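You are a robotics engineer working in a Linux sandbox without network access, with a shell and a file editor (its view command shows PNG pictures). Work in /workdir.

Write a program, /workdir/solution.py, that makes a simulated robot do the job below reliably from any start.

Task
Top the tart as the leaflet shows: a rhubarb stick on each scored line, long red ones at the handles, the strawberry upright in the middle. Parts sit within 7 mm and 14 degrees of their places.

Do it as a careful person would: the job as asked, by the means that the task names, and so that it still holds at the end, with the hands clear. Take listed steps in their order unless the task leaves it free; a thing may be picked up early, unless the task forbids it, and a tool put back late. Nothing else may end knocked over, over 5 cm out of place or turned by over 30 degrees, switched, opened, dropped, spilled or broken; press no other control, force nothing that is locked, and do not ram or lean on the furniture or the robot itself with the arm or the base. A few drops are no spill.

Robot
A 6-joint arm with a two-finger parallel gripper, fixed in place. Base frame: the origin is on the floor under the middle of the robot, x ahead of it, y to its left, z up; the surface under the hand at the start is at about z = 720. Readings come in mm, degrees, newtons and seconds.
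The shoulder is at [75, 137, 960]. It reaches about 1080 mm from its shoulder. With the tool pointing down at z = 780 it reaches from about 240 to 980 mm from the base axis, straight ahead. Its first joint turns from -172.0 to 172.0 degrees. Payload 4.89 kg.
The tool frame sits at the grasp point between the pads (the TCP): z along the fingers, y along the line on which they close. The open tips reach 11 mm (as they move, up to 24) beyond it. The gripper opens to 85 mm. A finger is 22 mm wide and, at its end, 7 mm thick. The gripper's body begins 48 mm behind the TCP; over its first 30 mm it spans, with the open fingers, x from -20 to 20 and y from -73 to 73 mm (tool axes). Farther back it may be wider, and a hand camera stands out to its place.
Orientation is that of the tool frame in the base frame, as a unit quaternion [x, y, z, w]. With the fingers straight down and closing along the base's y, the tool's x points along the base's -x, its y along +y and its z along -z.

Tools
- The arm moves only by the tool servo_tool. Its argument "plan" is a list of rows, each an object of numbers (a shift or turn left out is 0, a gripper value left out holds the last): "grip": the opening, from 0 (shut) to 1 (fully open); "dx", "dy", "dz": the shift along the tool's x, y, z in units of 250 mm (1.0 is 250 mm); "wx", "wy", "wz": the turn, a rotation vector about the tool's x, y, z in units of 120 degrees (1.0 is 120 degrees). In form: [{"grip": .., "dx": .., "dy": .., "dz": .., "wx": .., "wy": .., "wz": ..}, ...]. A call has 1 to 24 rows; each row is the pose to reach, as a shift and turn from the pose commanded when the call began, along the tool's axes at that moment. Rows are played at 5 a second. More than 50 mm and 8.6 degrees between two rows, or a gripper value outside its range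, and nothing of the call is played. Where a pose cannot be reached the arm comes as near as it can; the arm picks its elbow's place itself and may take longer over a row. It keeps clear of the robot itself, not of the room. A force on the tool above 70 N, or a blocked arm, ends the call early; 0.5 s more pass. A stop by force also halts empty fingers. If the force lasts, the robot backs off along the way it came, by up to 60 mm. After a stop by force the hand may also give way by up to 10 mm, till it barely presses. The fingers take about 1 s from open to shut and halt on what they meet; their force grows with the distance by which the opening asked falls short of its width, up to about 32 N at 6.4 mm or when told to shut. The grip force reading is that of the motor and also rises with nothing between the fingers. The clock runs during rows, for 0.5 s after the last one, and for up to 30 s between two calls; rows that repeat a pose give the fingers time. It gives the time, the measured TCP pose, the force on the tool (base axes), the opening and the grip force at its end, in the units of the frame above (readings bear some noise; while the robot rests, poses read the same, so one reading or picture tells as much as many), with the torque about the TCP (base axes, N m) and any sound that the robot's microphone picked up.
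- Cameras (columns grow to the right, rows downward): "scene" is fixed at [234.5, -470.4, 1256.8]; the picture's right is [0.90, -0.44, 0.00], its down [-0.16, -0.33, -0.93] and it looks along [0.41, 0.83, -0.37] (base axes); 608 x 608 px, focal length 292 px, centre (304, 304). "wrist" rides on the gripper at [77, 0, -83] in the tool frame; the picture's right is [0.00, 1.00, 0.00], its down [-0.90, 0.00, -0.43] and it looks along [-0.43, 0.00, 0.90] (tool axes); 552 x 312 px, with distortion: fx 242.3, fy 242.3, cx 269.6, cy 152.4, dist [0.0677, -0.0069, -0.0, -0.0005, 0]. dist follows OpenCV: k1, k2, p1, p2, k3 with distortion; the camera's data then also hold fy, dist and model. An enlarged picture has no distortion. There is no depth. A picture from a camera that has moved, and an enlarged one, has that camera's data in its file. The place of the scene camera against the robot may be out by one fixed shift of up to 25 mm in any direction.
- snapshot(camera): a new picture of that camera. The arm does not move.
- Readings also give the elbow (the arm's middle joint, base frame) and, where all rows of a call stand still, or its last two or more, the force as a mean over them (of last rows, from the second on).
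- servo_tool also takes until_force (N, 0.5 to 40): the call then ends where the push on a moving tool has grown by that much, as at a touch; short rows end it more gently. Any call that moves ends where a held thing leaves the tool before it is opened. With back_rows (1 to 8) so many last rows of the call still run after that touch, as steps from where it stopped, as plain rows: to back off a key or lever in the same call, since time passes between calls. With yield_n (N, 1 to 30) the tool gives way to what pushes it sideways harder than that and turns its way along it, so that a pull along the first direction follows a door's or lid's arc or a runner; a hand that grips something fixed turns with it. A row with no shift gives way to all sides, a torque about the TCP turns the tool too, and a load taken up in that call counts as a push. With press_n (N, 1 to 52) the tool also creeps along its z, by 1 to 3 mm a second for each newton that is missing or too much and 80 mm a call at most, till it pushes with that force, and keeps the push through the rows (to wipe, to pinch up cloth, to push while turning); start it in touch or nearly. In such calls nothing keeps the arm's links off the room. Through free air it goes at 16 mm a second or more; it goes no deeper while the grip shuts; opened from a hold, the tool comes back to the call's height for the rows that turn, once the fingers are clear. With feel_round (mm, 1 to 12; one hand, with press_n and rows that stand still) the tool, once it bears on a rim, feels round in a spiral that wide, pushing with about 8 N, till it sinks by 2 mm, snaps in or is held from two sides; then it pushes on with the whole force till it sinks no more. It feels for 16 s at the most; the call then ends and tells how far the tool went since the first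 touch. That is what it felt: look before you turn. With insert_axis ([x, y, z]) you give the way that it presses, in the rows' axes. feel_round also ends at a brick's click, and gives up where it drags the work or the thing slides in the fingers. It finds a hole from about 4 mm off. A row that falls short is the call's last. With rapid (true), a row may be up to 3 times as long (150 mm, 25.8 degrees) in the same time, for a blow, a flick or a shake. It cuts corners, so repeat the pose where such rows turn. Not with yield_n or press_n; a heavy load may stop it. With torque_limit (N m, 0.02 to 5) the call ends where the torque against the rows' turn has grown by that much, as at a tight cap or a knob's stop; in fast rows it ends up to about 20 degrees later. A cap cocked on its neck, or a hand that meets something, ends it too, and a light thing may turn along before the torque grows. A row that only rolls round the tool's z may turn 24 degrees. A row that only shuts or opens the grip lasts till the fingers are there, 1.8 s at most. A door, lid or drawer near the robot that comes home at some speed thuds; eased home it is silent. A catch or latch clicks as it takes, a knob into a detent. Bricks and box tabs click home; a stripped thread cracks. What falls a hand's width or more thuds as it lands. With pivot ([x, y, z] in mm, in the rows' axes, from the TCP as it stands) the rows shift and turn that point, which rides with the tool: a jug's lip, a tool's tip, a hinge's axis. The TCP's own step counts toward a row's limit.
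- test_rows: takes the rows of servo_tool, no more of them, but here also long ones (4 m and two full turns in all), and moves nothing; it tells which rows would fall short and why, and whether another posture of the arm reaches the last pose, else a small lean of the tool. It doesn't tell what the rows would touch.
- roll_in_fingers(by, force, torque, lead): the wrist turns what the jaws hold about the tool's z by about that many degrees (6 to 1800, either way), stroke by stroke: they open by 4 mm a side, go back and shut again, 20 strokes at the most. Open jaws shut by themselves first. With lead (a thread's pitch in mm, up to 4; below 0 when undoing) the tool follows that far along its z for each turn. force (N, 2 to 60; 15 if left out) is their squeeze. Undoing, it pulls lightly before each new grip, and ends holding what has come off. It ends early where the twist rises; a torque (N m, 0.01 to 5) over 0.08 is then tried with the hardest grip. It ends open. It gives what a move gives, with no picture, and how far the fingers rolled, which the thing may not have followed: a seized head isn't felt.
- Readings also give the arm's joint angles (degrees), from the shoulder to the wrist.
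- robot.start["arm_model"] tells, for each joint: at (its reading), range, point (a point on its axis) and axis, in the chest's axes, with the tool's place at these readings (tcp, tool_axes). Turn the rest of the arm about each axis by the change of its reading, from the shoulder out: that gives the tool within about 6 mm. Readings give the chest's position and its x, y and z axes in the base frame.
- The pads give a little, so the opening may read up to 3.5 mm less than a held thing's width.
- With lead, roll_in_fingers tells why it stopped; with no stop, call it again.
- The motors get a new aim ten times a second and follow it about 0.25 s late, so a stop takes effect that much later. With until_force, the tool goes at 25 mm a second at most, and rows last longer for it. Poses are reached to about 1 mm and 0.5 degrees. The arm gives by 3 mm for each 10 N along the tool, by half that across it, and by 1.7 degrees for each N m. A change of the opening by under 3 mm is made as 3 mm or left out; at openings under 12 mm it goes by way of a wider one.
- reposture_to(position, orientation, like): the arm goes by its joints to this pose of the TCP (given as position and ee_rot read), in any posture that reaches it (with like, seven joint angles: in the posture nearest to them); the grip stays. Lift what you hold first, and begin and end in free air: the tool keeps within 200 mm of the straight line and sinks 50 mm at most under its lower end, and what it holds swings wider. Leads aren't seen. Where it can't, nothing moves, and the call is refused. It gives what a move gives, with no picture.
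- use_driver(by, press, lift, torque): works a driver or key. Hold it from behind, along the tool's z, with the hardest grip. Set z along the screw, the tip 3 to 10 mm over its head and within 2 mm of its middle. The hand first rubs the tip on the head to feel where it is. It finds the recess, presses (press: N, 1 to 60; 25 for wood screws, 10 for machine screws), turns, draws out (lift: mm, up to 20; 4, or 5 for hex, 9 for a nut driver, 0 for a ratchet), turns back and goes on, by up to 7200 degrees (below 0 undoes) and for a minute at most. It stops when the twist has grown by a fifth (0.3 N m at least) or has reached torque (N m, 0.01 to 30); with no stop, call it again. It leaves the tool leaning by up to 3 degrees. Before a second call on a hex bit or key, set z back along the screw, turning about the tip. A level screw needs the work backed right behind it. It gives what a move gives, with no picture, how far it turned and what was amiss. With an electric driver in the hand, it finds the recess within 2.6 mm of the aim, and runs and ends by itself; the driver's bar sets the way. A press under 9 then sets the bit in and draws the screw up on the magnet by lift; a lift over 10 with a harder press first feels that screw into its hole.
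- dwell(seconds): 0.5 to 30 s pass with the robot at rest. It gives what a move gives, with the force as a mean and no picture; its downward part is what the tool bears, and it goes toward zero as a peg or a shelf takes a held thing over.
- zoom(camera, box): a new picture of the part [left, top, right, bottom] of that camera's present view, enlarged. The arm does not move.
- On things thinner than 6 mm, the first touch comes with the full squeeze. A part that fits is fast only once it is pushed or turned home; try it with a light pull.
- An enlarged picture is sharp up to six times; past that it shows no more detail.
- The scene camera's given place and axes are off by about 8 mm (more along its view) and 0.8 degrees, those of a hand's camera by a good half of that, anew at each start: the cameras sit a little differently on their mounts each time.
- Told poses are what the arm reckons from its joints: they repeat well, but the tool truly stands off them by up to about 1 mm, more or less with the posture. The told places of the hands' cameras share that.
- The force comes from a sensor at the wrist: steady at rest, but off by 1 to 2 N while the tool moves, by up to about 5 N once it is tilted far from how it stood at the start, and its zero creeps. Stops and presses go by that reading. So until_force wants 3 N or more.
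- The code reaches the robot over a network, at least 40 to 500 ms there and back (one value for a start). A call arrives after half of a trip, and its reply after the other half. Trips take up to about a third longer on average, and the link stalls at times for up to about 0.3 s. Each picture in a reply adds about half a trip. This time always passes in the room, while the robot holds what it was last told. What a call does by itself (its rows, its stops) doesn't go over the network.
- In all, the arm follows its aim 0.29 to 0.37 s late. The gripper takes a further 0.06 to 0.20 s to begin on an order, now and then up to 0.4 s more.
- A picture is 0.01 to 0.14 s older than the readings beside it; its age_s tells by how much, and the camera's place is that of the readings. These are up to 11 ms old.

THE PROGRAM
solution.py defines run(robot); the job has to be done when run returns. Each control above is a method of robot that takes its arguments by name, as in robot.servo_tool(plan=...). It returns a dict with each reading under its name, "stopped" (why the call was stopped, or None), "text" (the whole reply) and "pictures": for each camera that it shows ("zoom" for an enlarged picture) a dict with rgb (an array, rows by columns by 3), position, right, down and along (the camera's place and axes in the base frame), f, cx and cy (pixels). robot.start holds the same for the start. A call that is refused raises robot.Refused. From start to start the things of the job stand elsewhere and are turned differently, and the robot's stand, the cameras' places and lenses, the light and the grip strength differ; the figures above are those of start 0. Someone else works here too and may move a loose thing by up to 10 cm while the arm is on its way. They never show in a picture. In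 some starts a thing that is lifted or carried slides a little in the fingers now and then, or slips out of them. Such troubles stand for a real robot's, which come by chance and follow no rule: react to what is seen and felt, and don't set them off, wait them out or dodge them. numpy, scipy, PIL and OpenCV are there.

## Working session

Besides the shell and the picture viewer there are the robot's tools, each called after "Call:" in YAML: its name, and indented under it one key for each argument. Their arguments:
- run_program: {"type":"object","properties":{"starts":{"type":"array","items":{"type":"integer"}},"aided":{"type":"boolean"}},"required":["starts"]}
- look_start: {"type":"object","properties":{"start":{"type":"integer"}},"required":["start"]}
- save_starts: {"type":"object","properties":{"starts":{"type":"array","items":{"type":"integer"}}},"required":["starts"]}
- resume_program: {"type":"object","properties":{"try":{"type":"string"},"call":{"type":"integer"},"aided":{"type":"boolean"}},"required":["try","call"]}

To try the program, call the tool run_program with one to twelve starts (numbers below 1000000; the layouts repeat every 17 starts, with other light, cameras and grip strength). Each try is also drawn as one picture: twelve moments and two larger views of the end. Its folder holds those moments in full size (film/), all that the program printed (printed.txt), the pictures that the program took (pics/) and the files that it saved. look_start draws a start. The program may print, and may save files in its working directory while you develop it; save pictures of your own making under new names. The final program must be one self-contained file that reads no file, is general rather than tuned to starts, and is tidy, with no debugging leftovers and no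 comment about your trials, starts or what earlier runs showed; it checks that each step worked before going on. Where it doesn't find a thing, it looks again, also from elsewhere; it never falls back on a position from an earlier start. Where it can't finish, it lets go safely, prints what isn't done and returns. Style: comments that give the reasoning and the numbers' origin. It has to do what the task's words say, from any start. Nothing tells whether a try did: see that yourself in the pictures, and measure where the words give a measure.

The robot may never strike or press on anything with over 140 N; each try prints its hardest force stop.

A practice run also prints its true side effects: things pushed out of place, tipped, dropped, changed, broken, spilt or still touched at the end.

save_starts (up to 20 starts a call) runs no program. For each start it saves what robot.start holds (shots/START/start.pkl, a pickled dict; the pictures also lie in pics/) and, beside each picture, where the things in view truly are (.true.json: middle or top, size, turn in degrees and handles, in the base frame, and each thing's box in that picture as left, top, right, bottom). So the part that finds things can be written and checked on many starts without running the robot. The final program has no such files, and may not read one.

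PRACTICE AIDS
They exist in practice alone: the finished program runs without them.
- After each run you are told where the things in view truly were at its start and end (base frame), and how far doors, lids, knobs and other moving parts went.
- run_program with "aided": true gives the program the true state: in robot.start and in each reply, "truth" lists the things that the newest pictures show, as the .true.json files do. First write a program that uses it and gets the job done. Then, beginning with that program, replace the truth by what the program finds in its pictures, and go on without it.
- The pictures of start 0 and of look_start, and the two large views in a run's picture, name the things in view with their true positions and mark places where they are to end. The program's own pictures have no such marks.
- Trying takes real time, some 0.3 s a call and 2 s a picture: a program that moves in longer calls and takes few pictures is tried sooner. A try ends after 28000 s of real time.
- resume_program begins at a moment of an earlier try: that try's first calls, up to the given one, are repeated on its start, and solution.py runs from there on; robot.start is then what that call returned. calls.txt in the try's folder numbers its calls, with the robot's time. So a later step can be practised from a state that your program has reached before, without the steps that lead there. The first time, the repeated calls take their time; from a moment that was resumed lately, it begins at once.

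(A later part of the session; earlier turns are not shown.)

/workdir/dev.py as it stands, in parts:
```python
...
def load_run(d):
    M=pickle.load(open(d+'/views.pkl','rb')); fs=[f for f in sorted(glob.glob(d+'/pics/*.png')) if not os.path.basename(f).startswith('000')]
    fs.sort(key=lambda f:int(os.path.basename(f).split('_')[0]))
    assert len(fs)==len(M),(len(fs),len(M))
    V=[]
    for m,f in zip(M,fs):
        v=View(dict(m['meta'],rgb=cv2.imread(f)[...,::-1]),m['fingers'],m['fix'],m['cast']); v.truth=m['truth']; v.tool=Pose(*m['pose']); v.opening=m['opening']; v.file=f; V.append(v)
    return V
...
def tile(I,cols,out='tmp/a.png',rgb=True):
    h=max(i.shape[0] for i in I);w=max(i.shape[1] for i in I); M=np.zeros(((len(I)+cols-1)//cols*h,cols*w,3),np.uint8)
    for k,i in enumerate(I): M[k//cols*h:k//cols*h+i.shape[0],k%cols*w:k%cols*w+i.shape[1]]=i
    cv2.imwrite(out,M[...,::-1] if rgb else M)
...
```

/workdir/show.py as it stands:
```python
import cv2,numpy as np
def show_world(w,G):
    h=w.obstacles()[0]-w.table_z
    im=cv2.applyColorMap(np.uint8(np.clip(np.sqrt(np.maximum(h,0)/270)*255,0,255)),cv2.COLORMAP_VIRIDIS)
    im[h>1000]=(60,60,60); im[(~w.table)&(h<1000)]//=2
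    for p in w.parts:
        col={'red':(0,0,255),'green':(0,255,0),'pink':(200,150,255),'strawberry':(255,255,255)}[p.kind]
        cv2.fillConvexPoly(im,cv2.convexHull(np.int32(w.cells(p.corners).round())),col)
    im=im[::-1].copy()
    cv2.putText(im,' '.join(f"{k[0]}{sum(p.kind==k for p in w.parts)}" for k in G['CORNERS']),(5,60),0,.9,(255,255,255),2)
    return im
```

Call:
run_program:
  starts: [0,11,13,15,1,2]
  aided: true

```text
start 0: the program ran to its end; ended at 1477 s after 655 calls; force stops 0; side effects: none; picture: runs/020_start0/film.png
truly, at the start (base frame, mm): long red rhubarb stick middle [416.0, 630.0, 736.0], turned 51.0 degrees; long green rhubarb stick middle [210.0, 614.0, 736.0], turned 162.0 degrees; long red rhubarb stick middle [532.0, 148.0, 733.0], turned 32.0 degrees; long green rhubarb stick middle [496.0, 735.0, 728.0], turned 134.0 degrees; long red rhubarb stick middle [420.0, 785.0, 728.0], turned -34.0 degrees; long green rhubarb stick middle [737.0, 173.0, 736.0], turned 78.0 degrees; long red rhubarb stick middle [703.0, 212.0, 736.0], turned -137.0 degrees; long green rhubarb stick middle [238.0, 675.0, 734.0], turned -22.0 degrees; long red rhubarb stick middle [615.0, 46.0, 728.0], turned 143.0 degrees; long green rhubarb stick middle [637.0, 159.0, 736.0], turned -141.0 degrees; long red rhubarb stick middle [349.0, 563.0, 736.0], turned 52.0 degrees; long green rhubarb stick middle [793.0, 283.0, 736.0], turned -22.0 degrees; short pink rhubarb stick middle [319.0, 487.0, 736.0], turned -172.0 degrees; short pink rhubarb stick middle [640.0, 250.0, 736.0], turned 85.0 degrees; short pink rhubarb stick middle [732.0, 332.0, 736.0], turned 72.0 degrees; short pink rhubarb stick middle [791.0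, 220.0, 736.0], turned -37.0 degrees
truly, at the end (base frame, mm): long red rhubarb stick middle [471.0, 504.0, 750.0], turned 135.0 degrees; long green rhubarb stick middle [610.0, 424.0, 750.0], turned 165.0 degrees; long red rhubarb stick middle [507.0, 368.0, 750.0], turned 75.0 degrees; long green rhubarb stick middle [451.0, 466.0, 750.0], turned 165.0 degrees; long red rhubarb stick middle [609.0, 466.0, 750.0], turned 15.0 degrees; long green rhubarb stick middle [508.0, 524.0, 750.0], turned 105.0 degrees; long red rhubarb stick middle [589.0, 386.0, 750.0], turned 135.0 degrees; long green rhubarb stick middle [588.0, 503.0, 750.0], turned -135.0 degrees; long red rhubarb stick middle [493.0, 251.0, 729.0], turned 150.0 degrees; long green rhubarb stick middle [471.0, 388.0, 750.0], turned -135.0 degrees; long red rhubarb stick middle [451.0, 424.0, 750.0], turned 15.0 degrees; long green rhubarb stick middle [551.0, 364.0, 750.0], turned -75.0 degrees; short pink rhubarb stick middle [495.0, 455.0, 750.0], turned 165.0 degrees; short pink rhubarb stick middle [503.0, 419.0, 750.0], turned 45.0 degrees; short pink rhubarb stick middle [538.0, 411.0, 750.0], turned 105.0 degrees; short pink rhubarb stick middle [567.0, 435.0, 750.0], turned -15.0 degrees
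Not done: the red stick 300 degrees from the handle; the green stick 90 degrees from the handle
clock 1472.3 calls 655 views 224 cpu 409

start 11: the program ran to its end; ended at 752 s after 358 calls; force stops 0; side effects: none; picture: runs/020_start11/film.png
truly, at the start (base frame, mm): long green rhubarb stick middle [140.0, 572.0, 736.0], turned 14.0 degrees; long red rhubarb stick middle [448.0, 302.0, 728.0], turned 115.0 degrees; long green rhubarb stick middle [342.0, 732.0, 736.0], turned -1.0 degrees; long red rhubarb stick middle [269.0, 754.0, 736.0], turned 25.0 degrees; long green rhubarb stick middle [693.0, 219.0, 736.0], turned 43.0 degrees; long red rhubarb stick middle [652.0, 260.0, 736.0], turned 40.0 degrees; long green rhubarb stick middle [155.0, 654.0, 733.0], turned -153.0 degrees; long red rhubarb stick middle [643.0, 175.0, 736.0], turned 38.0 degrees; long green rhubarb stick middle [585.0, 192.0, 736.0], turned 42.0 degrees; long green rhubarb stick middle [750.0, 388.0, 735.0], turned 100.0 degrees; short pink rhubarb stick middle [218.0, 447.0, 728.0], turned 132.0 degrees; short pink rhubarb stick middle [596.0, 285.0, 736.0], turned 10.0 degrees; short pink rhubarb stick middle [663.0, 335.0, 736.0], turned 130.0 degrees; short pink rhubarb stick middle [783.0, 310.0, 736.0], turned 123.0 degrees; short pink rhubarb stick middle [187.0, 546.0, 736.0], turned 142.0 degrees; strawberry middle [326.0, 401.0, 735.0], turned -77.0 degrees
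truly, at the end (base frame, mm): long red rhubarb stick middle [554.0, 423.0, 750.0], turned 135.0 degrees; long green rhubarb stick middle [474.0, 561.0, 750.0], turned -75.0 degrees; long red rhubarb stick middle [416.0, 459.0, 750.0], turned -165.0 degrees; long green rhubarb stick middle [416.0, 501.0, 750.0], turned -15.0 degrees; long red rhubarb stick middle [576.0, 503.0, 750.0], turned 15.0 degrees; long green rhubarb stick middle [576.0, 460.0, 750.0], turned -15.0 degrees; long red rhubarb stick middle [474.0, 402.0, 750.0], turned 75.0 degrees; long green rhubarb stick middle [553.0, 540.0, 750.0], turned -135.0 degrees; long red rhubarb stick middle [518.0, 562.0, 750.0], turned 75.0 degrees; long green rhubarb stick middle [437.0, 422.0, 750.0], turned 45.0 degrees; long red rhubarb stick middle [436.0, 540.0, 750.0], turned -45.0 degrees; long green rhubarb stick middle [516.0, 402.0, 750.0], turned 106.0 degrees; short pink rhubarb stick middle [522.0, 507.0, 750.0], turned 45.0 degrees; short pink rhubarb stick middle [461.0, 490.0, 750.0], turned -15.0 degrees; short pink rhubarb stick middle [470.0, 456.0, 750.0], turned -134.0 degrees; short pink rhubarb stick middle [504.0, 444.0, 750.0], turned -75.0 degrees
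The tart is topped.
clock 745.7 calls 358 views 113 cpu 105

start 13: the program ran to its end; ended at 1161 s after 475 calls; force stops 0; side effects: none; picture: runs/020_start13/film.png
truly, at the start (base frame, mm): long red rhubarb stick middle [386.0, 812.0, 736.0], turned 50.0 degrees; long green rhubarb stick middle [120.0, 776.0, 734.0], turned -110.0 degrees; long red rhubarb stick middle [469.0, 344.0, 736.0], turned -18.0 degrees; long green rhubarb stick middle [316.0, 825.0, 736.0], turned 35.0 degrees; long red rhubarb stick middle [347.0, 910.0, 732.0], turned 16.0 degrees; long green rhubarb stick middle [689.0, 343.0, 736.0], turned -50.0 degrees; long red rhubarb stick middle [656.0, 406.0, 736.0], turned -166.0 degrees; long green rhubarb stick middle [147.0, 839.0, 727.0], turned -135.0 degrees; long red rhubarb stick middle [590.0, 258.0, 736.0], turned 53.0 degrees; long green rhubarb stick middle [544.0, 319.0, 736.0], turned 54.0 degrees; long red rhubarb stick middle [286.0, 718.0, 736.0], turned 51.0 degrees; long green rhubarb stick middle [730.0, 487.0, 733.0], turned -17.0 degrees; short pink rhubarb stick middle [312.0, 650.0, 728.0], turned -124.0 degrees; short pink rhubarb stick middle [576.0, 395.0, 736.0], turned -167.0 degrees; short pink rhubarb stick middle [679.0, 530.0, 735.0], turned -11.0 degrees; short pink rhubarb stick middle [741.0, 417.0, 736.0], turned 134.0 degrees
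truly, at the end (base frame, mm): long red rhubarb stick middle [382.0, 566.0, 750.0], turned 15.0 degrees; long green rhubarb stick middle [539.0, 566.0, 750.0], turned 165.0 degrees; long red rhubarb stick middle [437.0, 507.0, 750.0], turned -105.0 degrees; long green rhubarb stick middle [379.0, 609.0, 750.0], turned -15.0 degrees; long red rhubarb stick middle [480.0, 667.0, 750.0], turned 75.0 degrees; long green rhubarb stick middle [480.0, 508.0, 750.0], turned 105.0 degrees; long red rhubarb stick middle [519.0, 528.0, 750.0], turned 134.0 degrees; long green rhubarb stick middle [518.0, 644.0, 750.0], turned -135.0 degrees; long red rhubarb stick middle [539.0, 610.0, 750.0], turned 15.0 degrees; long green rhubarb stick middle [401.0, 530.0, 750.0], turned 45.0 degrees; long red rhubarb stick middle [400.0, 645.0, 750.0], turned 135.0 degrees; long green rhubarb stick middle [437.0, 667.0, 750.0], turned -75.0 degrees; short pink rhubarb stick middle [424.0, 598.0, 750.0], turned 165.0 degrees; short pink rhubarb stick middle [434.0, 561.0, 750.0], turned -135.0 degrees; short pink rhubarb stick middle [470.0, 553.0, 750.0], turned -75.0 degrees; short pink rhubarb stick middle [495.0, 577.0, 750.0], turned 164.0 degrees
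The tart is topped.
clock 1159.6 calls 475 views 155 cpu 165

start 15: the program ran to its end; ended at 1274 s after 534 calls; force stops 0; side effects: none; picture: runs/020_start15/film.png
truly, at the start (base frame, mm): long red rhubarb stick middle [744.0, -415.0, 736.0], turned 121.0 degrees; long green rhubarb stick middle [633.0, -111.0, 736.0], turned 83.0 degrees; long red rhubarb stick middle [302.0, -510.0, 736.0], turned 157.0 degrees; long green rhubarb stick middle [764.0, -355.0, 736.0], turned 22.0 degrees; long red rhubarb stick middle [855.0, -300.0, 736.0], turned -22.0 degrees; long green rhubarb stick middle [255.0, -657.0, 736.0], turned -47.0 degrees; long red rhubarb stick middle [305.0, -636.0, 736.0], turned 178.0 degrees; long green rhubarb stick middle [790.0, -170.0, 727.0], turned 135.0 degrees; long red rhubarb stick middle [104.0, -587.0, 732.0], turned 14.0 degrees; long green rhubarb stick middle [187.0, -513.0, 735.0], turned -168.0 degrees; long red rhubarb stick middle [672.0, -356.0, 736.0], turned 112.0 degrees; long green rhubarb stick middle [362.0, -684.0, 736.0], turned -46.0 degrees; short pink rhubarb stick middle [529.0, -225.0, 736.0], turned 20.0 degrees; short pink rhubarb stick middle [369.0, -607.0, 736.0], turned -148.0 degrees; short pink rhubarb stick middle [442.0, -675.0, 736.0], turned -178.0 degrees; short pink rhubarb stick middle [349.0, -742.0, 736.0], turned 12.0 degrees
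truly, at the end (base frame, mm): long red rhubarb stick middle [457.0, -519.0, 750.0], turned 45.0 degrees; long green rhubarb stick middle [576.0, -518.0, 750.0], turned -45.0 degrees; long red rhubarb stick middle [495.0, -380.0, 750.0], turned 105.0 degrees; long green rhubarb stick middle [537.0, -380.0, 750.0], turned 75.0 degrees; long red rhubarb stick middle [537.0, -541.0, 750.0], turned -75.0 degrees; long green rhubarb stick middle [436.0, -481.0, 750.0], turned 15.0 degrees; long red rhubarb stick middle [437.0, -437.0, 750.0], turned 165.0 degrees; long green rhubarb stick middle [790.0, -170.0, 727.0], turned 135.0 degrees; long red rhubarb stick middle [596.0, -481.0, 750.0], turned -15.0 degrees; long green rhubarb stick middle [496.0, -539.0, 750.0], turned -105.0 degrees; long red rhubarb stick middle [574.0, -402.0, 750.0], turned 45.0 degrees; long green rhubarb stick middle [459.0, -401.0, 750.0], turned -45.0 degrees; short pink rhubarb stick middle [543.0, -486.0, 750.0], turned -45.0 degrees; short pink rhubarb stick middle [490.0, -432.0, 750.0], turned -45.0 degrees; short pink rhubarb stick middle [480.0, -470.0, 750.0], turned -165.0 degrees; short pink rhubarb stick middle [506.0, -494.0, 750.0], turned -105.0 degrees
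Not done: the green stick 330 degrees from the handle
clock 1274.3 calls 534 views 195 cpu 375

start 1: the program ran to its end; ended at 979 s after 467 calls; force stops 0; side effects: tart berry broken; picture: runs/020_start1/film.png
truly, at the start (base frame, mm): long red rhubarb stick middle [419.0, 694.0, 736.0], turned 51.0 degrees; long green rhubarb stick middle [185.0, 706.0, 728.0], turned 48.0 degrees; long red rhubarb stick middle [512.0, 268.0, 728.0], turned -137.0 degrees; long green rhubarb stick middle [357.0, 709.0, 736.0], turned 99.0 degrees; long red rhubarb stick middle [344.0, 817.0, 736.0], turned -34.0 degrees; long green rhubarb stick middle [775.0, 320.0, 736.0], turned 147.0 degrees; long red rhubarb stick middle [723.0, 342.0, 736.0], turned 43.0 degrees; long green rhubarb stick middle [271.0, 709.0, 736.0], turned 45.0 degrees; long red rhubarb stick middle [701.0, 251.0, 736.0], turned 12.0 degrees; long green rhubarb stick middle [631.0, 223.0, 735.0], turned -153.0 degrees; long red rhubarb stick middle [357.0, 602.0, 736.0], turned 177.0 degrees; long green rhubarb stick middle [769.0, 397.0, 736.0], turned 122.0 degrees; short pink rhubarb stick middle [301.0, 494.0, 728.0], turned 15.0 degrees; short pink rhubarb stick middle [666.0, 410.0, 736.0], turned -117.0 degrees; short pink rhubarb stick middle [754.0, 490.0, 736.0], turned 21.0 degrees; short pink rhubarb stick middle [851.0, 384.0, 736.0], turned 162.0 degrees
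truly, at the end (base frame, mm): long red rhubarb stick middle [472.0, 575.0, 750.0], turned 135.0 degrees; long green rhubarb stick middle [509.0, 596.0, 750.0], turned 105.0 degrees; long red rhubarb stick middle [509.0, 438.0, 750.0], turned -105.0 degrees; long green rhubarb stick middle [589.0, 575.0, 750.0], turned 46.0 degrees; long red rhubarb stick middle [552.0, 597.0, 750.0], turned -105.0 degrees; long green rhubarb stick middle [610.0, 495.0, 750.0], turned 165.0 degrees; long red rhubarb stick middle [589.0, 458.0, 750.0], turned -45.0 degrees; long green rhubarb stick middle [452.0, 538.0, 750.0], turned -15.0 degrees; long red rhubarb stick middle [612.0, 539.0, 750.0], turned 16.0 degrees; long green rhubarb stick middle [473.0, 458.0, 750.0], turned -135.0 degrees; long red rhubarb stick middle [449.0, 495.0, 750.0], turned -165.0 degrees; long green rhubarb stick middle [552.0, 438.0, 750.0], turned -75.0 degrees; short pink rhubarb stick middle [495.0, 526.0, 750.0], turned 165.0 degrees; short pink rhubarb stick middle [504.0, 490.0, 750.0], turned -135.0 degrees; short pink rhubarb stick middle [540.0, 481.0, 750.0], turned 105.0 degrees; short pink rhubarb stick middle [565.0, 507.0, 750.0], turned 165.0 degrees
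Not done: the strawberry; the green stick 90 degrees from the handle
clock 973.3 calls 467 views 165 cpu 198

start 2: the program ran to its end; ended at 716 s after 348 calls; force stops 0; side effects: tart berry broken; picture: runs/020_start2/film.png
truly, at the start (base frame, mm): long red rhubarb stick middle [453.0, 659.0, 736.0], turned -65.0 degrees; long green rhubarb stick middle [168.0, 533.0, 733.0], turned -70.0 degrees; long red rhubarb stick middle [525.0, 221.0, 732.0], turned -164.0 degrees; long green rhubarb stick middle [382.0, 682.0, 736.0], turned 40.0 degrees; long red rhubarb stick middle [382.0, 751.0, 736.0], turned -129.0 degrees; long green rhubarb stick middle [728.0, 184.0, 736.0], turned 43.0 degrees; long red rhubarb stick middle [688.0, 224.0, 736.0], turned 40.0 degrees; long green rhubarb stick middle [263.0, 648.0, 736.0], turned 98.0 degrees; long red rhubarb stick middle [661.0, 117.0, 736.0], turned 53.0 degrees; long green rhubarb stick middle [621.0, 157.0, 736.0], turned 42.0 degrees; long red rhubarb stick middle [336.0, 602.0, 736.0], turned 149.0 degrees; long green rhubarb stick middle [736.0, 298.0, 736.0], turned -150.0 degrees; short pink rhubarb stick middle [287.0, 458.0, 736.0], turned -137.0 degrees; short pink rhubarb stick middle [278.0, 577.0, 736.0], turned -36.0 degrees; short pink rhubarb stick middle [255.0, 540.0, 736.0], turned 44.0 degrees; strawberry middle [388.0, 346.0, 735.0], turned -176.0 degrees
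truly, at the end (base frame, mm): long red rhubarb stick middle [473.0, 503.0, 750.0], turned -46.0 degrees; long green rhubarb stick middle [509.0, 527.0, 750.0], turned -75.0 degrees; long red rhubarb stick middle [452.0, 423.0, 750.0], turned -165.0 degrees; long green rhubarb stick middle [451.0, 466.0, 750.0], turned -15.0 degrees; long red rhubarb stick middle [552.0, 525.0, 750.0], turned -105.0 degrees; long green rhubarb stick middle [610.0, 423.0, 750.0], turned -15.0 degrees; long red rhubarb stick middle [508.0, 365.0, 750.0], turned 75.0 degrees; long green rhubarb stick middle [589.0, 503.0, 750.0], turned 45.0 degrees; long red rhubarb stick middle [588.0, 387.0, 750.0], turned 135.0 degrees; long green rhubarb stick middle [551.0, 365.0, 750.0], turned 105.0 degrees; long red rhubarb stick middle [611.0, 466.0, 750.0], turned -166.0 degrees; long green rhubarb stick middle [473.0, 388.0, 750.0], turned -135.0 degrees; short pink rhubarb stick middle [495.0, 455.0, 750.0], turned 165.0 degrees; short pink rhubarb stick middle [504.0, 420.0, 750.0], turned 45.0 degrees; short pink rhubarb stick middle [538.0, 409.0, 750.0], turned -75.0 degrees; short pink rhubarb stick middle [567.0, 435.0, 750.0], turned 165.0 degrees
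The tart is topped.
clock 716.0 calls 348 views 110 cpu 99
```

```bash
cd /workdir; for s in 0 11 13 15 1 2; do echo "== $s"; grep -n -B0 -A22 "slot strawberry 0 try 1" runs/020_start$s/log.txt | sed '/slot pink/,$d' | cut -c1-200; done
```

```text
== 0
3:[47s c29 v14] slot strawberry 0 try 1 part strawberry [418.6 318.  734.9] 0.89
4-[60s c31 v15]   fit strawberry 1 0.96 [420.3 317.7 734.7] y2 p0 r-0  cert inf cover [0.95]
5-[62s c33 v16]   fit strawberry 2 0.92 [419.9 317.6 734.7] y3 p0 r-0  cert inf cover [0.94, 0.93]
6-[62s c33 v16]   plan final 0.0 w 27 47 lean 0 in hand [ 0.   0.  15.8] goal [529.3 445.6 756.7] y15 p0 r0
7-[69s c36 v16]   stopped: stopped in row 2: the held thing left the tool; the commanded pose is now the measured one [420.1, 317.2, 750.3]
8-[69s c36 v16]   berry 26.9 0.0
9-[71s c38 v16]   berry 26.5 0.8
10-[74s c40 v16]   berry 26.1 1.7
11-[74s c40 v16]   gripped 26.1 1.7 width 27.0 [-0.1, -0.4, 1.1]
12-[77s c43 v17]   in hand 0.67 [ 0.4 -0.1  0.2] [ 0.  -0.1 -0. ] 
13-[82s c44 v17]   touch [ 0.2 -0.4 -0.8]
14-[86s c47 v18]   check strawberry 0 0.63 off [0.6 0. ]  cert inf
== 11
3:[48s c29 v14] slot strawberry 0 try 1 part strawberry [325.8 400.9 734.5] 0.9
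4-[62s c31 v15]   fit strawberry 1 0.98 [326.6 399.  734.4] y3 p0 r-0  cert inf cover [0.95]
5-[64s c33 v16]   fit strawberry 2 0.89 [326.  399.3 734.4] y8 p-0 r0  cert inf cover [0.94, 0.93]
6-[64s c33 v16]   plan final 0.0 w 27 47 lean 0 in hand [ 0.   0.  15.8] goal [495.6 480.4 756.4] y15 p0 r0
7-[70s c36 v16]   berry 27.6 1.9
8-[70s c36 v16]   gripped 27.6 1.9 width 27.0 [-0.1, 0.3, 0.6]
9-[74s c39 v17]   in hand 0.78 [0.6 0.1 0.5] [-0.  -0.2 -0. ] 
10-[80s c40 v17]   touch [ 0.7  0.1 -1.7]
11-[83s c43 v18]   check strawberry 0 0.87 off [0.8 0. ]  cert inf
== 13
3:[56s c29 v14] slot strawberry 0 try 1 part strawberry [388.8 365.3 735.6] 0.9
4-[70s c31 v15]   fit strawberry 1 0.94 [389.  365.4 735.5] y-1 p-0 r0  cert inf cover [0.96]
5-[73s c33 v16]   fit strawberry 2 0.47 [389.  365.4 735.5] y-1 p-0 r0  cert inf cover [0.96, 0.0]
6-[76s c35 v17] search strawberry
7-[79s c37 v18] slot strawberry 0 try 3 part strawberry [463.6 398.3 735.6] 0.87
8-[86s c39 v19]   fit strawberry 1 0.92 [463.7 398.3 735.5] y-3 p-0 r0  cert inf cover [0.96]
9-[88s c41 v20]   fit strawberry 2 0.91 [463.6 398.2 735.5] y-4 p-0 r0  cert inf cover [0.96, 0.94]
10-[88s c41 v20]   plan final 0.0 w 27 47 lean 0 in hand [ 0.   0.  15.8] goal [460.  586.5 757.5] y-15 p0 r0
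11-[96s c44 v20]   berry 27.5 2.0
12-[96s c44 v20]   gripped 27.5 2.0 width 27.0 [-0.4, 0.1, 0.1]
13-[100s c47 v21]   in hand 0.75 [-0.9  0.1  0.2] [-0.  -0.1 -0. ] 
14-[106s c48 v21]   touch [-0.4  0.4 -2.2]
15-[110s c51 v22]   check strawberry 0 0.85 off [1.6 0. ]  cert inf
== 15
3:[45s c29 v14] slot strawberry 0 try 1 part strawberry [ 319.5 -418.3  735.1] 0.91
4-[59s c31 v15]   fit strawberry 1 0.97 [ 319.3 -419.3  734.9] y1 p0 r0  cert inf cover [0.96]
5-[61s c33 v16]   fit strawberry 2 0.49 [ 319.3 -419.3  734.9] y1 p0 r0  cert inf cover [0.96, 0.0]
6-[63s c35 v17] slot strawberry 0 try 2 part strawberry [ 372.4 -348.5  735.1] 0.91
7-[66s c37 v18]   fit strawberry 1 0.98 [ 373.  -348.   734.9] y6 p-0 r-0  cert inf cover [0.95]
8-[67s c39 v19]   fit strawberry 2 0.9 [ 373.  -347.5  734.9] y7 p0 r0  cert inf cover [0.93, 0.93]
9-[67s c39 v19]   plan final 0.0 w 27 47 lean 0 in hand [ 0.   0.  15.8] goal [ 516.3 -459.1  756.9] y15 p0 r0
10-[73s c42 v19]   berry 25.6 20.6
11-[73s c42 v19]   gripped 25.6 20.6 width 27.0 [-0.2, -0.3, 0.3]
12-[74s c43 v19]   stopped: stopped in row 3: the held thing left the tool; the commanded pose is now the measured one [373.0, -347.4, 762.1]
13-[79s c47 v20] slot strawberry 0 try 3 part strawberry [ 373.  -347.9  735.1] 0.91
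14-[82s c49 v21]   fit strawberry 1 0.83 [ 373.5 -346.3  734.9] y3 p-0 r-0  cert inf cover [0.9]
15-[84s c51 v22]   fit strawberry 2 0.75 [ 373.2 -346.5  734.9] y3 p-0 r-0  cert inf cover [0.9, 0.87]
16-[84s c51 v22]   plan final 0.0 w 27 47 lean 0 in hand [ 0.   0.  15.8] goal [ 516.3 -459.1  756.9] y15 p0 r0
17-[90s c54 v22]   berry 26.8 0.1
18-[92s c56 v22]   berry 26.4 0.7
19-[94s c58 v22]   berry 26.4 1.0
20-[97s c60 v22]   berry 25.6 2.8
21-[97s c60 v22]   gripped 25.6 2.8 width 27.0 [-0.1, -0.2, 0.4]
22-[100s c63 v23]   in hand 0.55 [0.1 0.  0.4] [-0.  -0.3 -0. ] 
23-[105s c64 v23]   touch [ 0.3 -0.2  0.1]
24-[108s c67 v24]   check strawberry 0 0.57 off [1.6 0. ]  cert inf
== 1
3:[50s c29 v14] slot strawberry 0 try 1 part strawberry [384.7 442.1 734.8] 0.91
4-[65s c31 v15]   fit strawberry 1 0.97 [385.1 440.6 734.6] y0 p0 r-0  cert inf cover [0.94]
5-[67s c33 v16]   fit strawberry 2 0.89 [384.6 441.1 734.6] y4 p0 r0  cert inf cover [0.92, 0.93]
6-[67s c33 v16]   plan final 0.0 w 27 47 lean 0 in hand [ 0.   0.  15.8] goal [530.4 516.6 756.6] y15 p0 r0
7-[74s c36 v16]   berry 27.6 1.3
8-[77s c38 v16]   stopped: stopped in row 2: the held thing left the tool; the commanded pose is now the measured one [384.4, 441.1, 749.7]
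9-[77s c38 v16]   berry 28.5 0.8
10-[80s c40 v16]   berry 25.2 0.1
11-[82s c42 v16]   berry 24.9 1.3
12-[82s c42 v16]   gripped 24.9 1.3 width 27.0 [0.1, -0.3, 0.3]
13-[87s c45 v17]   in hand 0.69 [-1.   0.3  0.2] [-0.  -0.2 -0. ] 
14-[92s c46 v17]   touch [ 0.1 -0.  -1.3]
15-[94s c47 v17]   lost at [530.2 516.5 814.8] 24.9
16-[94s c47 v17] inspect
17-[96s c49 v18] slot strawberry 0 try 2 part strawberry [524.4 542.7 756.8] 0.83
18-[99s c51 v19]   fit strawberry 1 0.83 [524.  541.4 756.6] y-1 p-0 r0  cert inf cover [0.93]
19-[101s c53 v20]   fit strawberry 2 0.74 [524.6 538.5 757.5] y-2 p3 r36  cert inf cover [0.93, 0.91]
20-[104s c55 v21]   fit strawberry 3 0.75 [523.6 545.  751.7] y57 p56 r-135  cert inf cover [0.93, 0.9, 0.88]
21-[107s c57 v22]   fit strawberry 4 0.6 [524.7 538.6 757.1] y51 p33 r18  cert inf cover [0.93, 0.91, 0.88, 0.71]
22-[111s c59 v23]   fit strawberry 5 0.69 [523.6 545.1 751.7] y14 p-8 r-111  cert inf cover [0.93, 0.9, 0.88, 0.85, 0.87]
23-[111s c59 v23]   no plan
24-[111s c59 v23] inspect
25-[115s c61 v24] slot strawberry 0 try 3 part strawberry [523.9 542.5 756.8] 0.84
== 2
3:[49s c29 v14] slot strawberry 0 try 1 part strawberry [387.6 344.  734.3] 0.91
4-[63s c31 v15]   fit strawberry 1 0.96 [388.1 344.7 734.2] y2 p0 r-0  cert inf cover [0.94]
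5-[65s c33 v16]   fit strawberry 2 0.92 [388.  344.5 734.2] y-5 p0 r-0  cert inf cover [0.94, 0.93]
6-[65s c33 v16]   plan final 0.0 w 27 47 lean 0 in hand [ 0.   0.  15.8] goal [529.8 444.8 756.2] y-15 p0 r0
7-[72s c36 v16]   berry 27.7 0.7
8-[75s c38 v16]   stopped: stopped in row 2: the held thing left the tool; the commanded pose is now the measured one [388.3, 343.8, 750.0]
9-[75s c38 v16]   berry 35.0 0.2
10-[78s c40 v16]   berry 25.5 0.0
11-[80s c42 v16]   berry 24.7 0.2
12-[80s c42 v16]   gripped 24.7 0.2 width 27.0 [-0.2, -0.5, 0.2]
13-[86s c46 v17] slot strawberry 0 try 2 part strawberry [388.6 344.  734.3] 0.87
14-[89s c48 v18]   fit strawberry 1 0.67 [387.1 344.6 734.2] y3 p0 r-0  cert inf cover [0.86]
15-[92s c50 v19]   fit strawberry 2 0.64 [387.3 344.4 734.2] y3 p0 r-0  cert inf cover [0.86, 0.83]
16-[92s c50 v19]   plan final 0.0 w 27 47 lean 0 in hand [ 0.   0.  15.8] goal [529.8 444.8 756.2] y15 p0 r0
17-[98s c53 v19]   berry 27.0 0.1
18-[101s c55 v19]   berry 25.8 0.1
19-[103s c57 v19]   berry 25.5 1.0
20-[106s c59 v19]   berry 25.1 1.6
21-[106s c59 v19]   gripped 25.1 1.6 width 27.0 [-0.2, 0.1, 0.9]
22-[110s c62 v20]   in hand 0.62 [-0.1 -0.1  0.3] [-0.  -0.2  0. ] 
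23-[115s c63 v20]   touch [ 0.2 -0.3 -0.9]
24-[118s c66 v21]   check strawberry 0 0.52 off [0.7 0. ]  cert inf
```

```bash
cd /workdir && sed -n 33,46p runs/020_start2/calls.txt | cut -c1-260; python3 - <<'P'
from dev import *
I=[]
for d,idx in (('runs/020_start2',(14,15,17,18,19,20)),('runs/020_start1',(14,15,16,18,19,20)),('runs/020_start15',(17,18,20,21,22,23))):
    V=load_run(d); I+=[cv2.resize(V[i].rgb,(552,312),interpolation=cv2.INTER_AREA) for i in idx]
tile(I,3)
P
```

```text
33 65.4 s zoom
34 69.4 s servo_tool
35 71.0 s servo_tool
36 72.2 s servo_tool
37 73.5 s servo_tool
38 75.3 s servo_tool
39 76.5 s servo_tool
40 77.8 s servo_tool
41 79.0 s servo_tool
42 80.5 s servo_tool
43 82.1 s servo_tool
44 83.7 s servo_tool
45 85.7 s servo_tool
46 85.8 s snapshot
```

View /workdir/tmp/a.png

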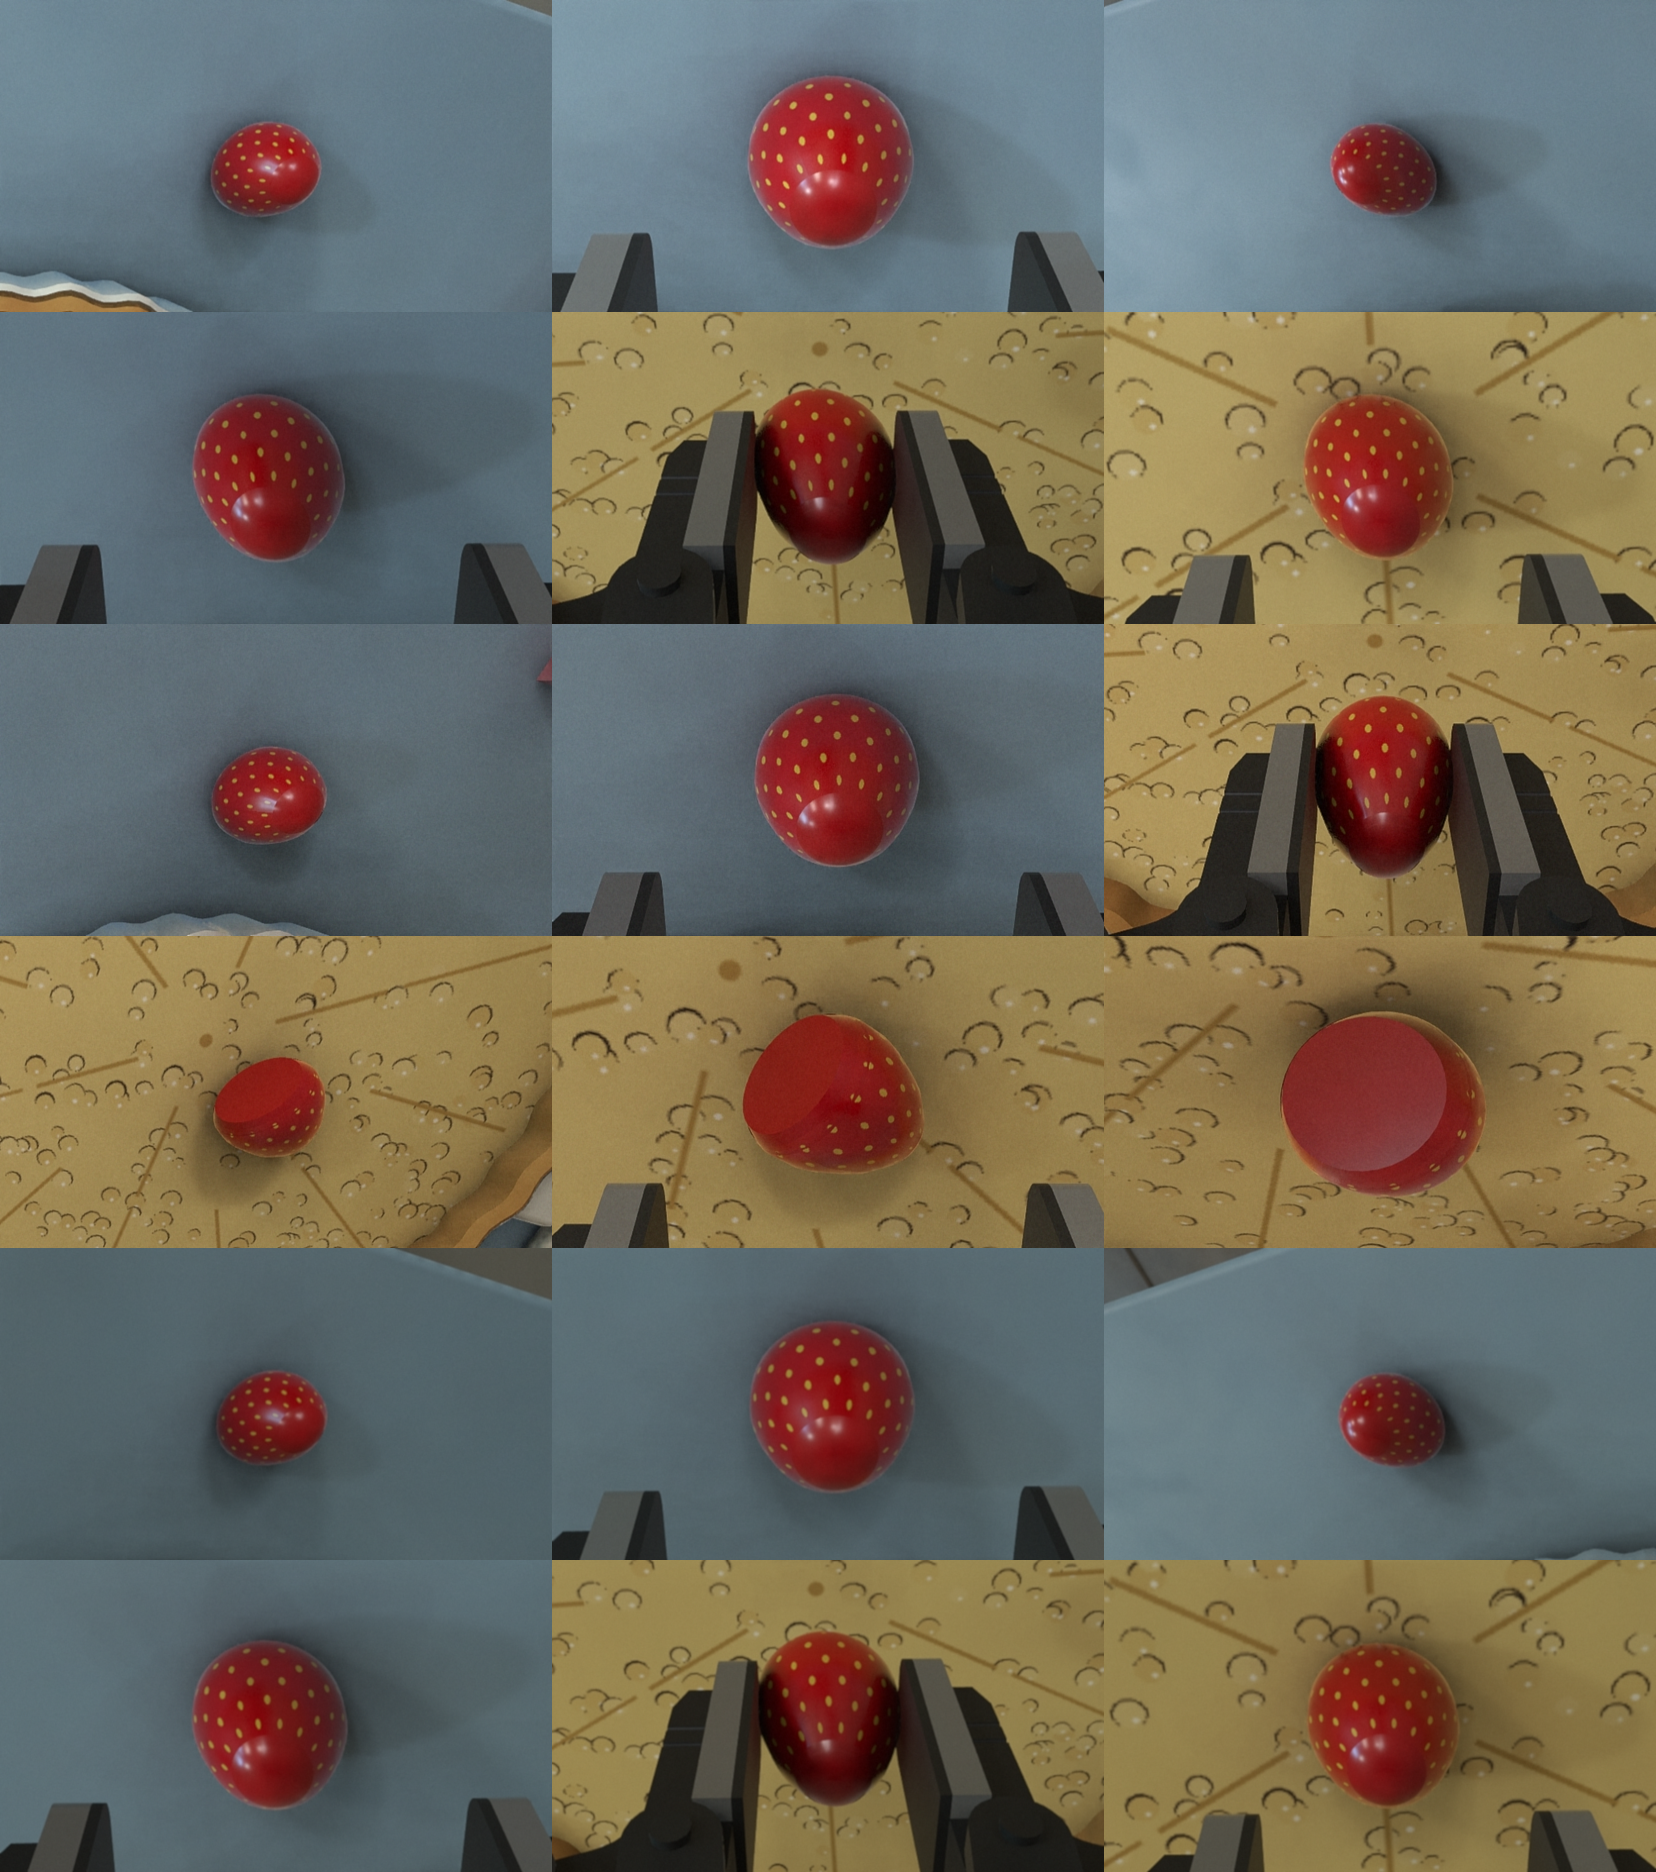

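```bash
cd /workdir && for r in 012_start13 013_start13 014_start13 015_start13 016_start0 017_start13 018_start0; do echo "=== $r"; tail -n 3 runs/$r/printed.txt | cut -c1-200; cut -c1-170 runs/$r/log.txt | grep -v -E "trials|calibrated|parts " | head -40; done; ls tmp/*.py
```

```text
=== 012_start13
ask 26.0 -> 24.9 28.7 [-0.3, 0.5, 1.2] 85.8 None | clock: 85.8 / position: [388.1, 365.5, 746.9] / ee_rot: [-0.259, 0.966, 0.0, 0.0] / force: [-0.3, 0.5, 1.2] / mean force: [-0.19
ask 26.0 -> 25.5 0.2 [-0.1, 0.1, 0.3] 86.7 stopped in row 1: the held thing left the tool; the commanded pose is now the measured one | clock: 86.7 / position: [388.1, 365.5, 746.9] / ee_rot: [-0.259,
ask 40 -> 40.5 0.2 [-0.2, 0.5, 0.3] 88.4 None | clock: 88.4 / position: [388.1, 365.5, 746.9] / ee_rot: [-0.259, 0.966, 0.0, 0.0] / force: [-0.2, 0.5, 0.3] / mean force: [-0.19
=== 013_start13
ask 25.8 -> 26.8 3.3 136.3 
     after 2 s 26.8 3.3
ask 40 -> 39.6 0.0 141.0 
=== 014_start13
[47, 24] [(24.9, 2.8)] 
[47, 23.5] [(24.0, 2.6)] stopped in row 2: the held thi
[47, 23] [(23.5, 2.7)] 
=== 015_start13
[(27.8, 27.9, 0.1), (27.5, 27.9, 0.2), (27.2, 27.5, 1.0), (26.9, 27.5, 1.1), (26.6, 27.3, 1.2), (26.3, 27.3, 2.6), (26.0, 26.8, 3.3), (25.7, 26.8, 3.0), (25.4, 22.9, 0.1), (25.1, 25.5, 0.0), (24.8, 24
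=== 016_start0
[(27.8, 28.5, 0.3), (27.5, 28.1, 1.8), (27.2, 28.1, 0.9), (26.9, 27.7, 1.8), (26.6, 27.7, 2.1), (26.3, 27.7, 2.9), (26.0, 27.3, 2.6), (25.7, 27.3, 3.9), (25.4, 27.3, 3.6), (25.1, 26.9, 5.3), (24.8, 26
=== 017_start13
[388.2, 365.5, 746.6] [388.2, 365.5, 749.7] [0.1, 0.2, 0.0]
[(27.2, 27.5, 1.5, 0.0), (26.8, 27.3, 1.8, 0.3), (26.4, 27.3, 2.8, -0.1), (26.0, 26.8, 3.6, 0.0), (25.6, 26.4, 5.5, 0.4), (25.2, 26.8, 4.3, -0.2), (24.8, 26.4, 6.0, 0.3), (24.4, 26.4, 6.7, -0.2), (24.
=== 018_start0
[419.1, 317.7, 746.7] [419.0, 317.7, 745.9] [-0.1, -0.3, 0.7]
[(27.2, 27.7, 1.3, 0.5), (26.8, 27.7, 2.4, 0.6), (26.4, 27.7, 3.0, 0.7), (26.0, 26.9, 6.7, 1.0)] stopped in row 2: the held thing left the tool; the commanded pose is now the measured one
tmp/exp.pycut: runs/012_start13/log.txt: No such file or directory
cut: runs/013_start13/log.txt: No such file or directory
cut: runs/014_start13/log.txt: No such file or directory
cut: runs/015_start13/log.txt: No such file or directory
cut: runs/016_start0/log.txt: No such file or directory
cut: runs/017_start13/log.txt: No such file or directory
cut: runs/018_start0/log.txt: No such file or directory
```

```bash
cd /workdir && for r in 014_start13 018_start0; do echo "=== $r"; sed -n '/^def _keep_world/,$p' runs/$r/solution.py | tail -n +6; done; grep -h -E "berry [0-9]" runs/0{07,08,09,10,11}*/log.txt | cut -c1-80
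```

```text
=== 014_start13
=== 018_start0
[74s c27 v13] slot strawberry 0 try 1 part strawberry [425.  434.  734.7] 0.76
[94s c29 v14]   fit strawberry 1 0.98 [426.1 428.7 743.3] y5 p0 r1 
[97s c31 v15]   fit strawberry 2 0.63 [424.8 434.1 734.1] y11 p-6 r-6 
[117s c41 v17]   check strawberry 0 0.9 off 1.7 2.4 
[45s c27 v13] slot strawberry 0 try 1 part strawberry [418.8 318.9 734.8] 0.89
[62s c29 v14]   fit strawberry 1 0.96 [419.3 318.  734.6] y-4 p-0 r0 
[64s c31 v15]   fit strawberry 2 0.92 [419.5 317.7 734.6] y-2 p-0 r0 
[70s c34 v15]   berry 27.3 4.5
[82s c41 v17]   check strawberry 0 0.91 off [0.6 0. ] 
[2733s c1259 v546]   check strawberry 0 0.8 off [0.9 0. ] 
[3658s c1682 v735]   check strawberry 0 0.81 off [1. 0.] 
[4584s c2102 v922]   check strawberry 0 0.81 off [1. 0.] 
[50s c29 v14] slot strawberry 0 try 1 part strawberry [325.9 401.5 734.7] 0.87
[67s c31 v15]   fit strawberry 1 0.98 [326.4 399.2 734.5] y3 p0 r-0 
[69s c33 v16]   fit strawberry 2 0.88 [325.7 399.5 734.5] y6 p-0 r0 
[76s c36 v16]   berry 27.3 3.1
[88s c43 v18]   check strawberry 0 0.88 off [0.4 0. ] 
[903s c444 v147]   check strawberry 0 0.92 off [0.5 0. ] 
[1057s c524 v180]   check strawberry 0 0.91 off [0.6 0. ] 
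[1194s c602 v213]   check strawberry 0 0.91 off [0.5 0. ] 
[58s c29 v14] slot strawberry 0 try 1 part strawberry [388.9 364.5 735.3] 0.9
[75s c31 v15]   fit strawberry 1 0.93 [388.5 365.5 735.1] y-1 p-0 r0 
[78s c33 v16]   fit strawberry 2 0.91 [388.5 365.3 735.1] y-2 p-0 r0 
[86s c36 v16]   berry 24.9 28.4
[92s c41 v17] slot strawberry 0 try 2 part strawberry [388.1 365.8 735.3] 0.89
[96s c43 v18]   fit strawberry 1 0.87 [388.1 365.9 735.1] y-0 p0 r-0 
[100s c45 v19]   fit strawberry 2 0.75 [388.1 365.8 735.1] y-0 p0 r-0 
[108s c48 v19]   berry 26.0 0.1
[111s c50 v19]   berry 25.3 0.6
[113s c52 v19]   berry 24.9 1.5
[127s c59 v21]   check strawberry 0 0.52 off [1.4 0. ] 
[1146s c470 v139]   check strawberry 0 0.6 off [1. 0.] 
[1226s c506 v154]   check strawberry 0 0.55 off [0.4 0. ] 
[1302s c542 v169]   check strawberry 0 0.6 off [1.1 0. ] 
[1449s c606 v192]   check strawberry 0 0.59 off [0.9 0. ] 
[47s c29 v14] slot strawberry 0 try 1 part strawberry [ 318.8 -419.7  734.5] 0.9
[64s c31 v15]   fit strawberry 1 0.95 [ 319.  -419.7  734.3] y-1 p0 r0 
[66s c33 v16]   fit strawberry 2 0.48 [ 319.  -419.7  734.3] y-2 p0 r0 
[73s c36 v16]   berry 26.0 0.0
[75s c38 v16]   berry 25.2 0.1
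[77s c40 v16]   berry 24.0 0.0
[85s c46 v18] slot strawberry 0 try 3 part strawberry [ 367.9 -498.2  734.5] 0.9
[88s c48 v19]   fit strawberry 1 0.93 [ 368.6 -498.5  734.3] y-4 p-0 r0 
[90s c50 v20]   fit strawberry 2 0.95 [ 368.6 -498.6  734.3] y-3 p-0 r0 
[97s c53 v20]   berry 27.6 2.4
[108s c60 v22]   check strawberry 0 0.89 off [1.1 0. ] 
[1373s c627 v174]   check strawberry 0 0.89 off [1.5 0. ] 
[1780s c805 v221]   check strawberry 0 0.9 off [1.7 0. ] 
[2203s c988 v270]   check strawberry 0 0.89 off [1.5 0. ] 
[49s c29 v14] slot strawberry 0 try 1 part strawberry [310.1 474.9 735.3] 0.9
[66s c31 v15]   fit strawberry 1 0.96 [309.6 474.8 735.1] y1 p0 r-0 
[68s c33 v16]   fit strawberry 2 0.95 [309.5 475.  735.1] y-2 p-0 r-0 
[75s c36 v16]   berry 27.2 3.4
[87s c43 v18]   check strawberry 0 0.86 off [0.5 0. ] 
[883s c424 v138]   check strawberry 0 0.88 off [0.2 0. ] 
[50s c29 v14] slot strawberry 0 try 1 part strawberry [424.8 434.9 735. ] 0.89
[67s c31 v15]   fit strawberry 1 0.96 [424.6 434.9 734.8] y1 p-0 r0 
[69s c33 v16]   fit strawberry 2 0.86 [424.6 434.5 734.8] y1 p0 r0 
[76s c36 v16]   berry 27.3 2.8
[89s c43 v18]   check strawberry 0 0.87 off [0.8 0. ] 
[730s c338 v110]   check strawberry 0 0.9 off [0.5 0. ] grep: runs/007*/log.txt: No such file or directory
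grep: runs/008*/log.txt: No such file or directory
```

```bash
cd /workdir && for r in 012_start13 013_start13 014_start13 015_start13 016_start0 017_start13 018_start0; do echo "=== $r"; cut -c1-900 runs/$r/printed.txt | sed 's/| clock.*//' | head -24;  done; cat runs/017_start13/solution.py | tail -30; cat tmp/exp.py | head -40
```

```text
=== 012_start13
47.3 0.1 [388.2, 365.5, 746.6]
ask 29.3 -> 29.3 0.0 [-0.1, 0.1, 0.5] 84.5 None 
ask 26.0 -> 24.9 28.7 [-0.3, 0.5, 1.2] 85.8 None 
ask 26.0 -> 25.5 0.2 [-0.1, 0.1, 0.3] 86.7 stopped in row 1: the held thing left the tool; the commanded pose is now the measured one 
ask 40 -> 40.5 0.2 [-0.2, 0.5, 0.3] 88.4 None 
=== 013_start13
ask 29 -> 29.3 0.1 86.0 
     after 2 s 29.3 0.2
ask 28.5 -> 27.9 0.0 91.6 
     after 2 s 27.9 0.0
ask 28 -> 27.9 0.1 97.3 
     after 2 s 27.9 0.0
ask 27.6 -> 27.9 0.0 103.0 
     after 2 s 27.9 0.0
ask 27.3 -> 27.5 1.4 108.5 
     after 2 s 27.5 0.6
ask 27 -> 27.5 0.6 114.2 
     after 2 s 27.5 0.8
ask 26.7 -> 27.3 1.7 119.8 
     after 2 s 27.3 1.4
ask 26.4 -> 27.3 2.5 125.3 
     after 2 s 27.3 2.3
ask 26.1 -> 26.8 2.7 130.8 
     after 2 s 26.8 3.1
ask 25.8 -> 26.8 3.3 136.3 
     after 2 s 26.8 3.3
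ask 40 -> 39.6 0.0 141.0 
=== 014_start13
[47, 26.5] [(26.8, 0.1)] stopped in row 2: the held thi
[47, 26.0] [(26.0, 0.2)] 
[47, 30, 26.0] [(29.9, 0.0), (26.0, 0.1)] 
[47, 29.6, 26.3] [(29.9, 0.0), (26.0, 0.1)] 
[47, 29.3, 26.0] [(28.8, 0.0), (26.0, 0.0)] 
[47, 29.3, 26.0] [(28.8, 0.1), (26.0, 0.0)] 
[47, 29.3, 26.0] [(29.3, 0.0), (26.0, 0.1)] 
[47, 29.0, 25.7] [(29.3, 0.1), (26.0, 0.0)] 
[47, 25.5] [(26.0, 0.1)] 
[47, 25.0] [(25.5, 0.9)] 
[47, 24.5] [(25.3, 1.6)] 
[47, 24] [(24.9, 2.8)] 
[47, 23.5] [(24.0, 2.6)] stopped in row 2: the held thi
[47, 23] [(23.5, 2.7)] 
=== 015_start13
[(27.8, 27.9, 0.1), (27.5, 27.9, 0.2), (27.2, 27.5, 1.0), (26.9, 27.5, 1.1), (26.6, 27.3, 1.2), (26.3, 27.3, 2.6), (26.0, 26.8, 3.3), (25.7, 26.8, 3.0), (25.4, 22.9, 0.1), (25.1, 25.5, 0.0), (24.8, 24.9, 0.8), (24.5, 25.3, 0.9), (24.2, 24.9, 2.1), (23.9, 24.4, 2.4), (23.6, 24.4, 2.7), (23.3, 24.4, 3.2)] None
=== 016_start0
[(27.8, 28.5, 0.3), (27.5, 28.1, 1.8), (27.2, 28.1, 0.9), (26.9, 27.7, 1.8), (26.6, 27.7, 2.1), (26.3, 27.7, 2.9), (26.0, 27.3, 2.6), (25.7, 27.3, 3.9), (25.4, 27.3, 3.6), (25.1, 26.9, 5.3), (24.8, 26.9, 6.0), (24.5, 26.9, 5.9), (24.2, 26.9, 8.0), (23.9, 26.5, 8.1), (23.6, 26.5, 10.3), (23.3, 26.5, 9.8)] None
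=== 017_start13
[388.2, 365.5, 746.6] [388.2, 365.5, 749.7] [0.1, 0.2, 0.0]
[(27.2, 27.5, 1.5, 0.0), (26.8, 27.3, 1.8, 0.3), (26.4, 27.3, 2.8, -0.1), (26.0, 26.8, 3.6, 0.0), (25.6, 26.4, 5.5, 0.4), (25.2, 26.8, 4.3, -0.2), (24.8, 26.4, 6.0, 0.3), (24.4, 26.4, 6.7, -0.2), (24.0, 26.0, 8.8, -0.1), (23.6, 26.0, 9.0, 0.0), (23.2, 26.0, 9.5, 0.2)] None
=== 018_start0
[419.1, 317.7, 746.7] [419.0, 317.7, 745.9] [-0.1, -0.3, 0.7]
[(27.2, 27.7, 1.3, 0.5), (26.8, 27.7, 2.4, 0.6), (26.4, 27.7, 3.0, 0.7), (26.0, 26.9, 6.7, 1.0)] stopped in row 2: the held thing left the tool; the commanded pose is now the measured one
def run(robot):
    def g(mm, n=2):
        r = robot.servo_tool(plan=[{'grip': mm/85}]*n)
        return r
    p=robot.start['position']; dz = -3 if p[0]<400 else 1.3
    r=robot.servo_tool(plan=[{'dz': dz/250}]*2); print(p, r['position'], r['force'])
    a=27.2; out=[]
    while a>23:
        g(a+4); r=g(a); out.append((round(a,1), r['opening'], r['grip_force'], r['force'][2]))
        if r['grip_force']>12 or r['stopped'] or r['opening']<25.6: break
        a-=0.4
    print(out, r['stopped'])
    g(40)
def _explore(self):
    self.find_tart()
    planner = Planner(self.arm, self.world); done = {}
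    for part in self.world.parts:
        if part.kind == 'strawberry' or done.get(part.kind, 0) >= 2 or abs(part.pose.p[2] - 736) > 1.5: continue
        for flip, pitch in product((0, 180), (-55, -45)):
            yaw = bearing(part.pose.axes[:, 0]) + flip
            pose = self.eye.aimed_at(part.pose.p, 200, yaw, pitch)
            if planner.room(pose, 85) == 3 and self.go(pose, 85):
                self.eye.close_up(part.surroundings(6)); log('endon', part.kind, part.pose.p, yaw, pitch)
                done[part.kind] = done.get(part.kind, 0) + 1
                break
Job.run = _explore
```

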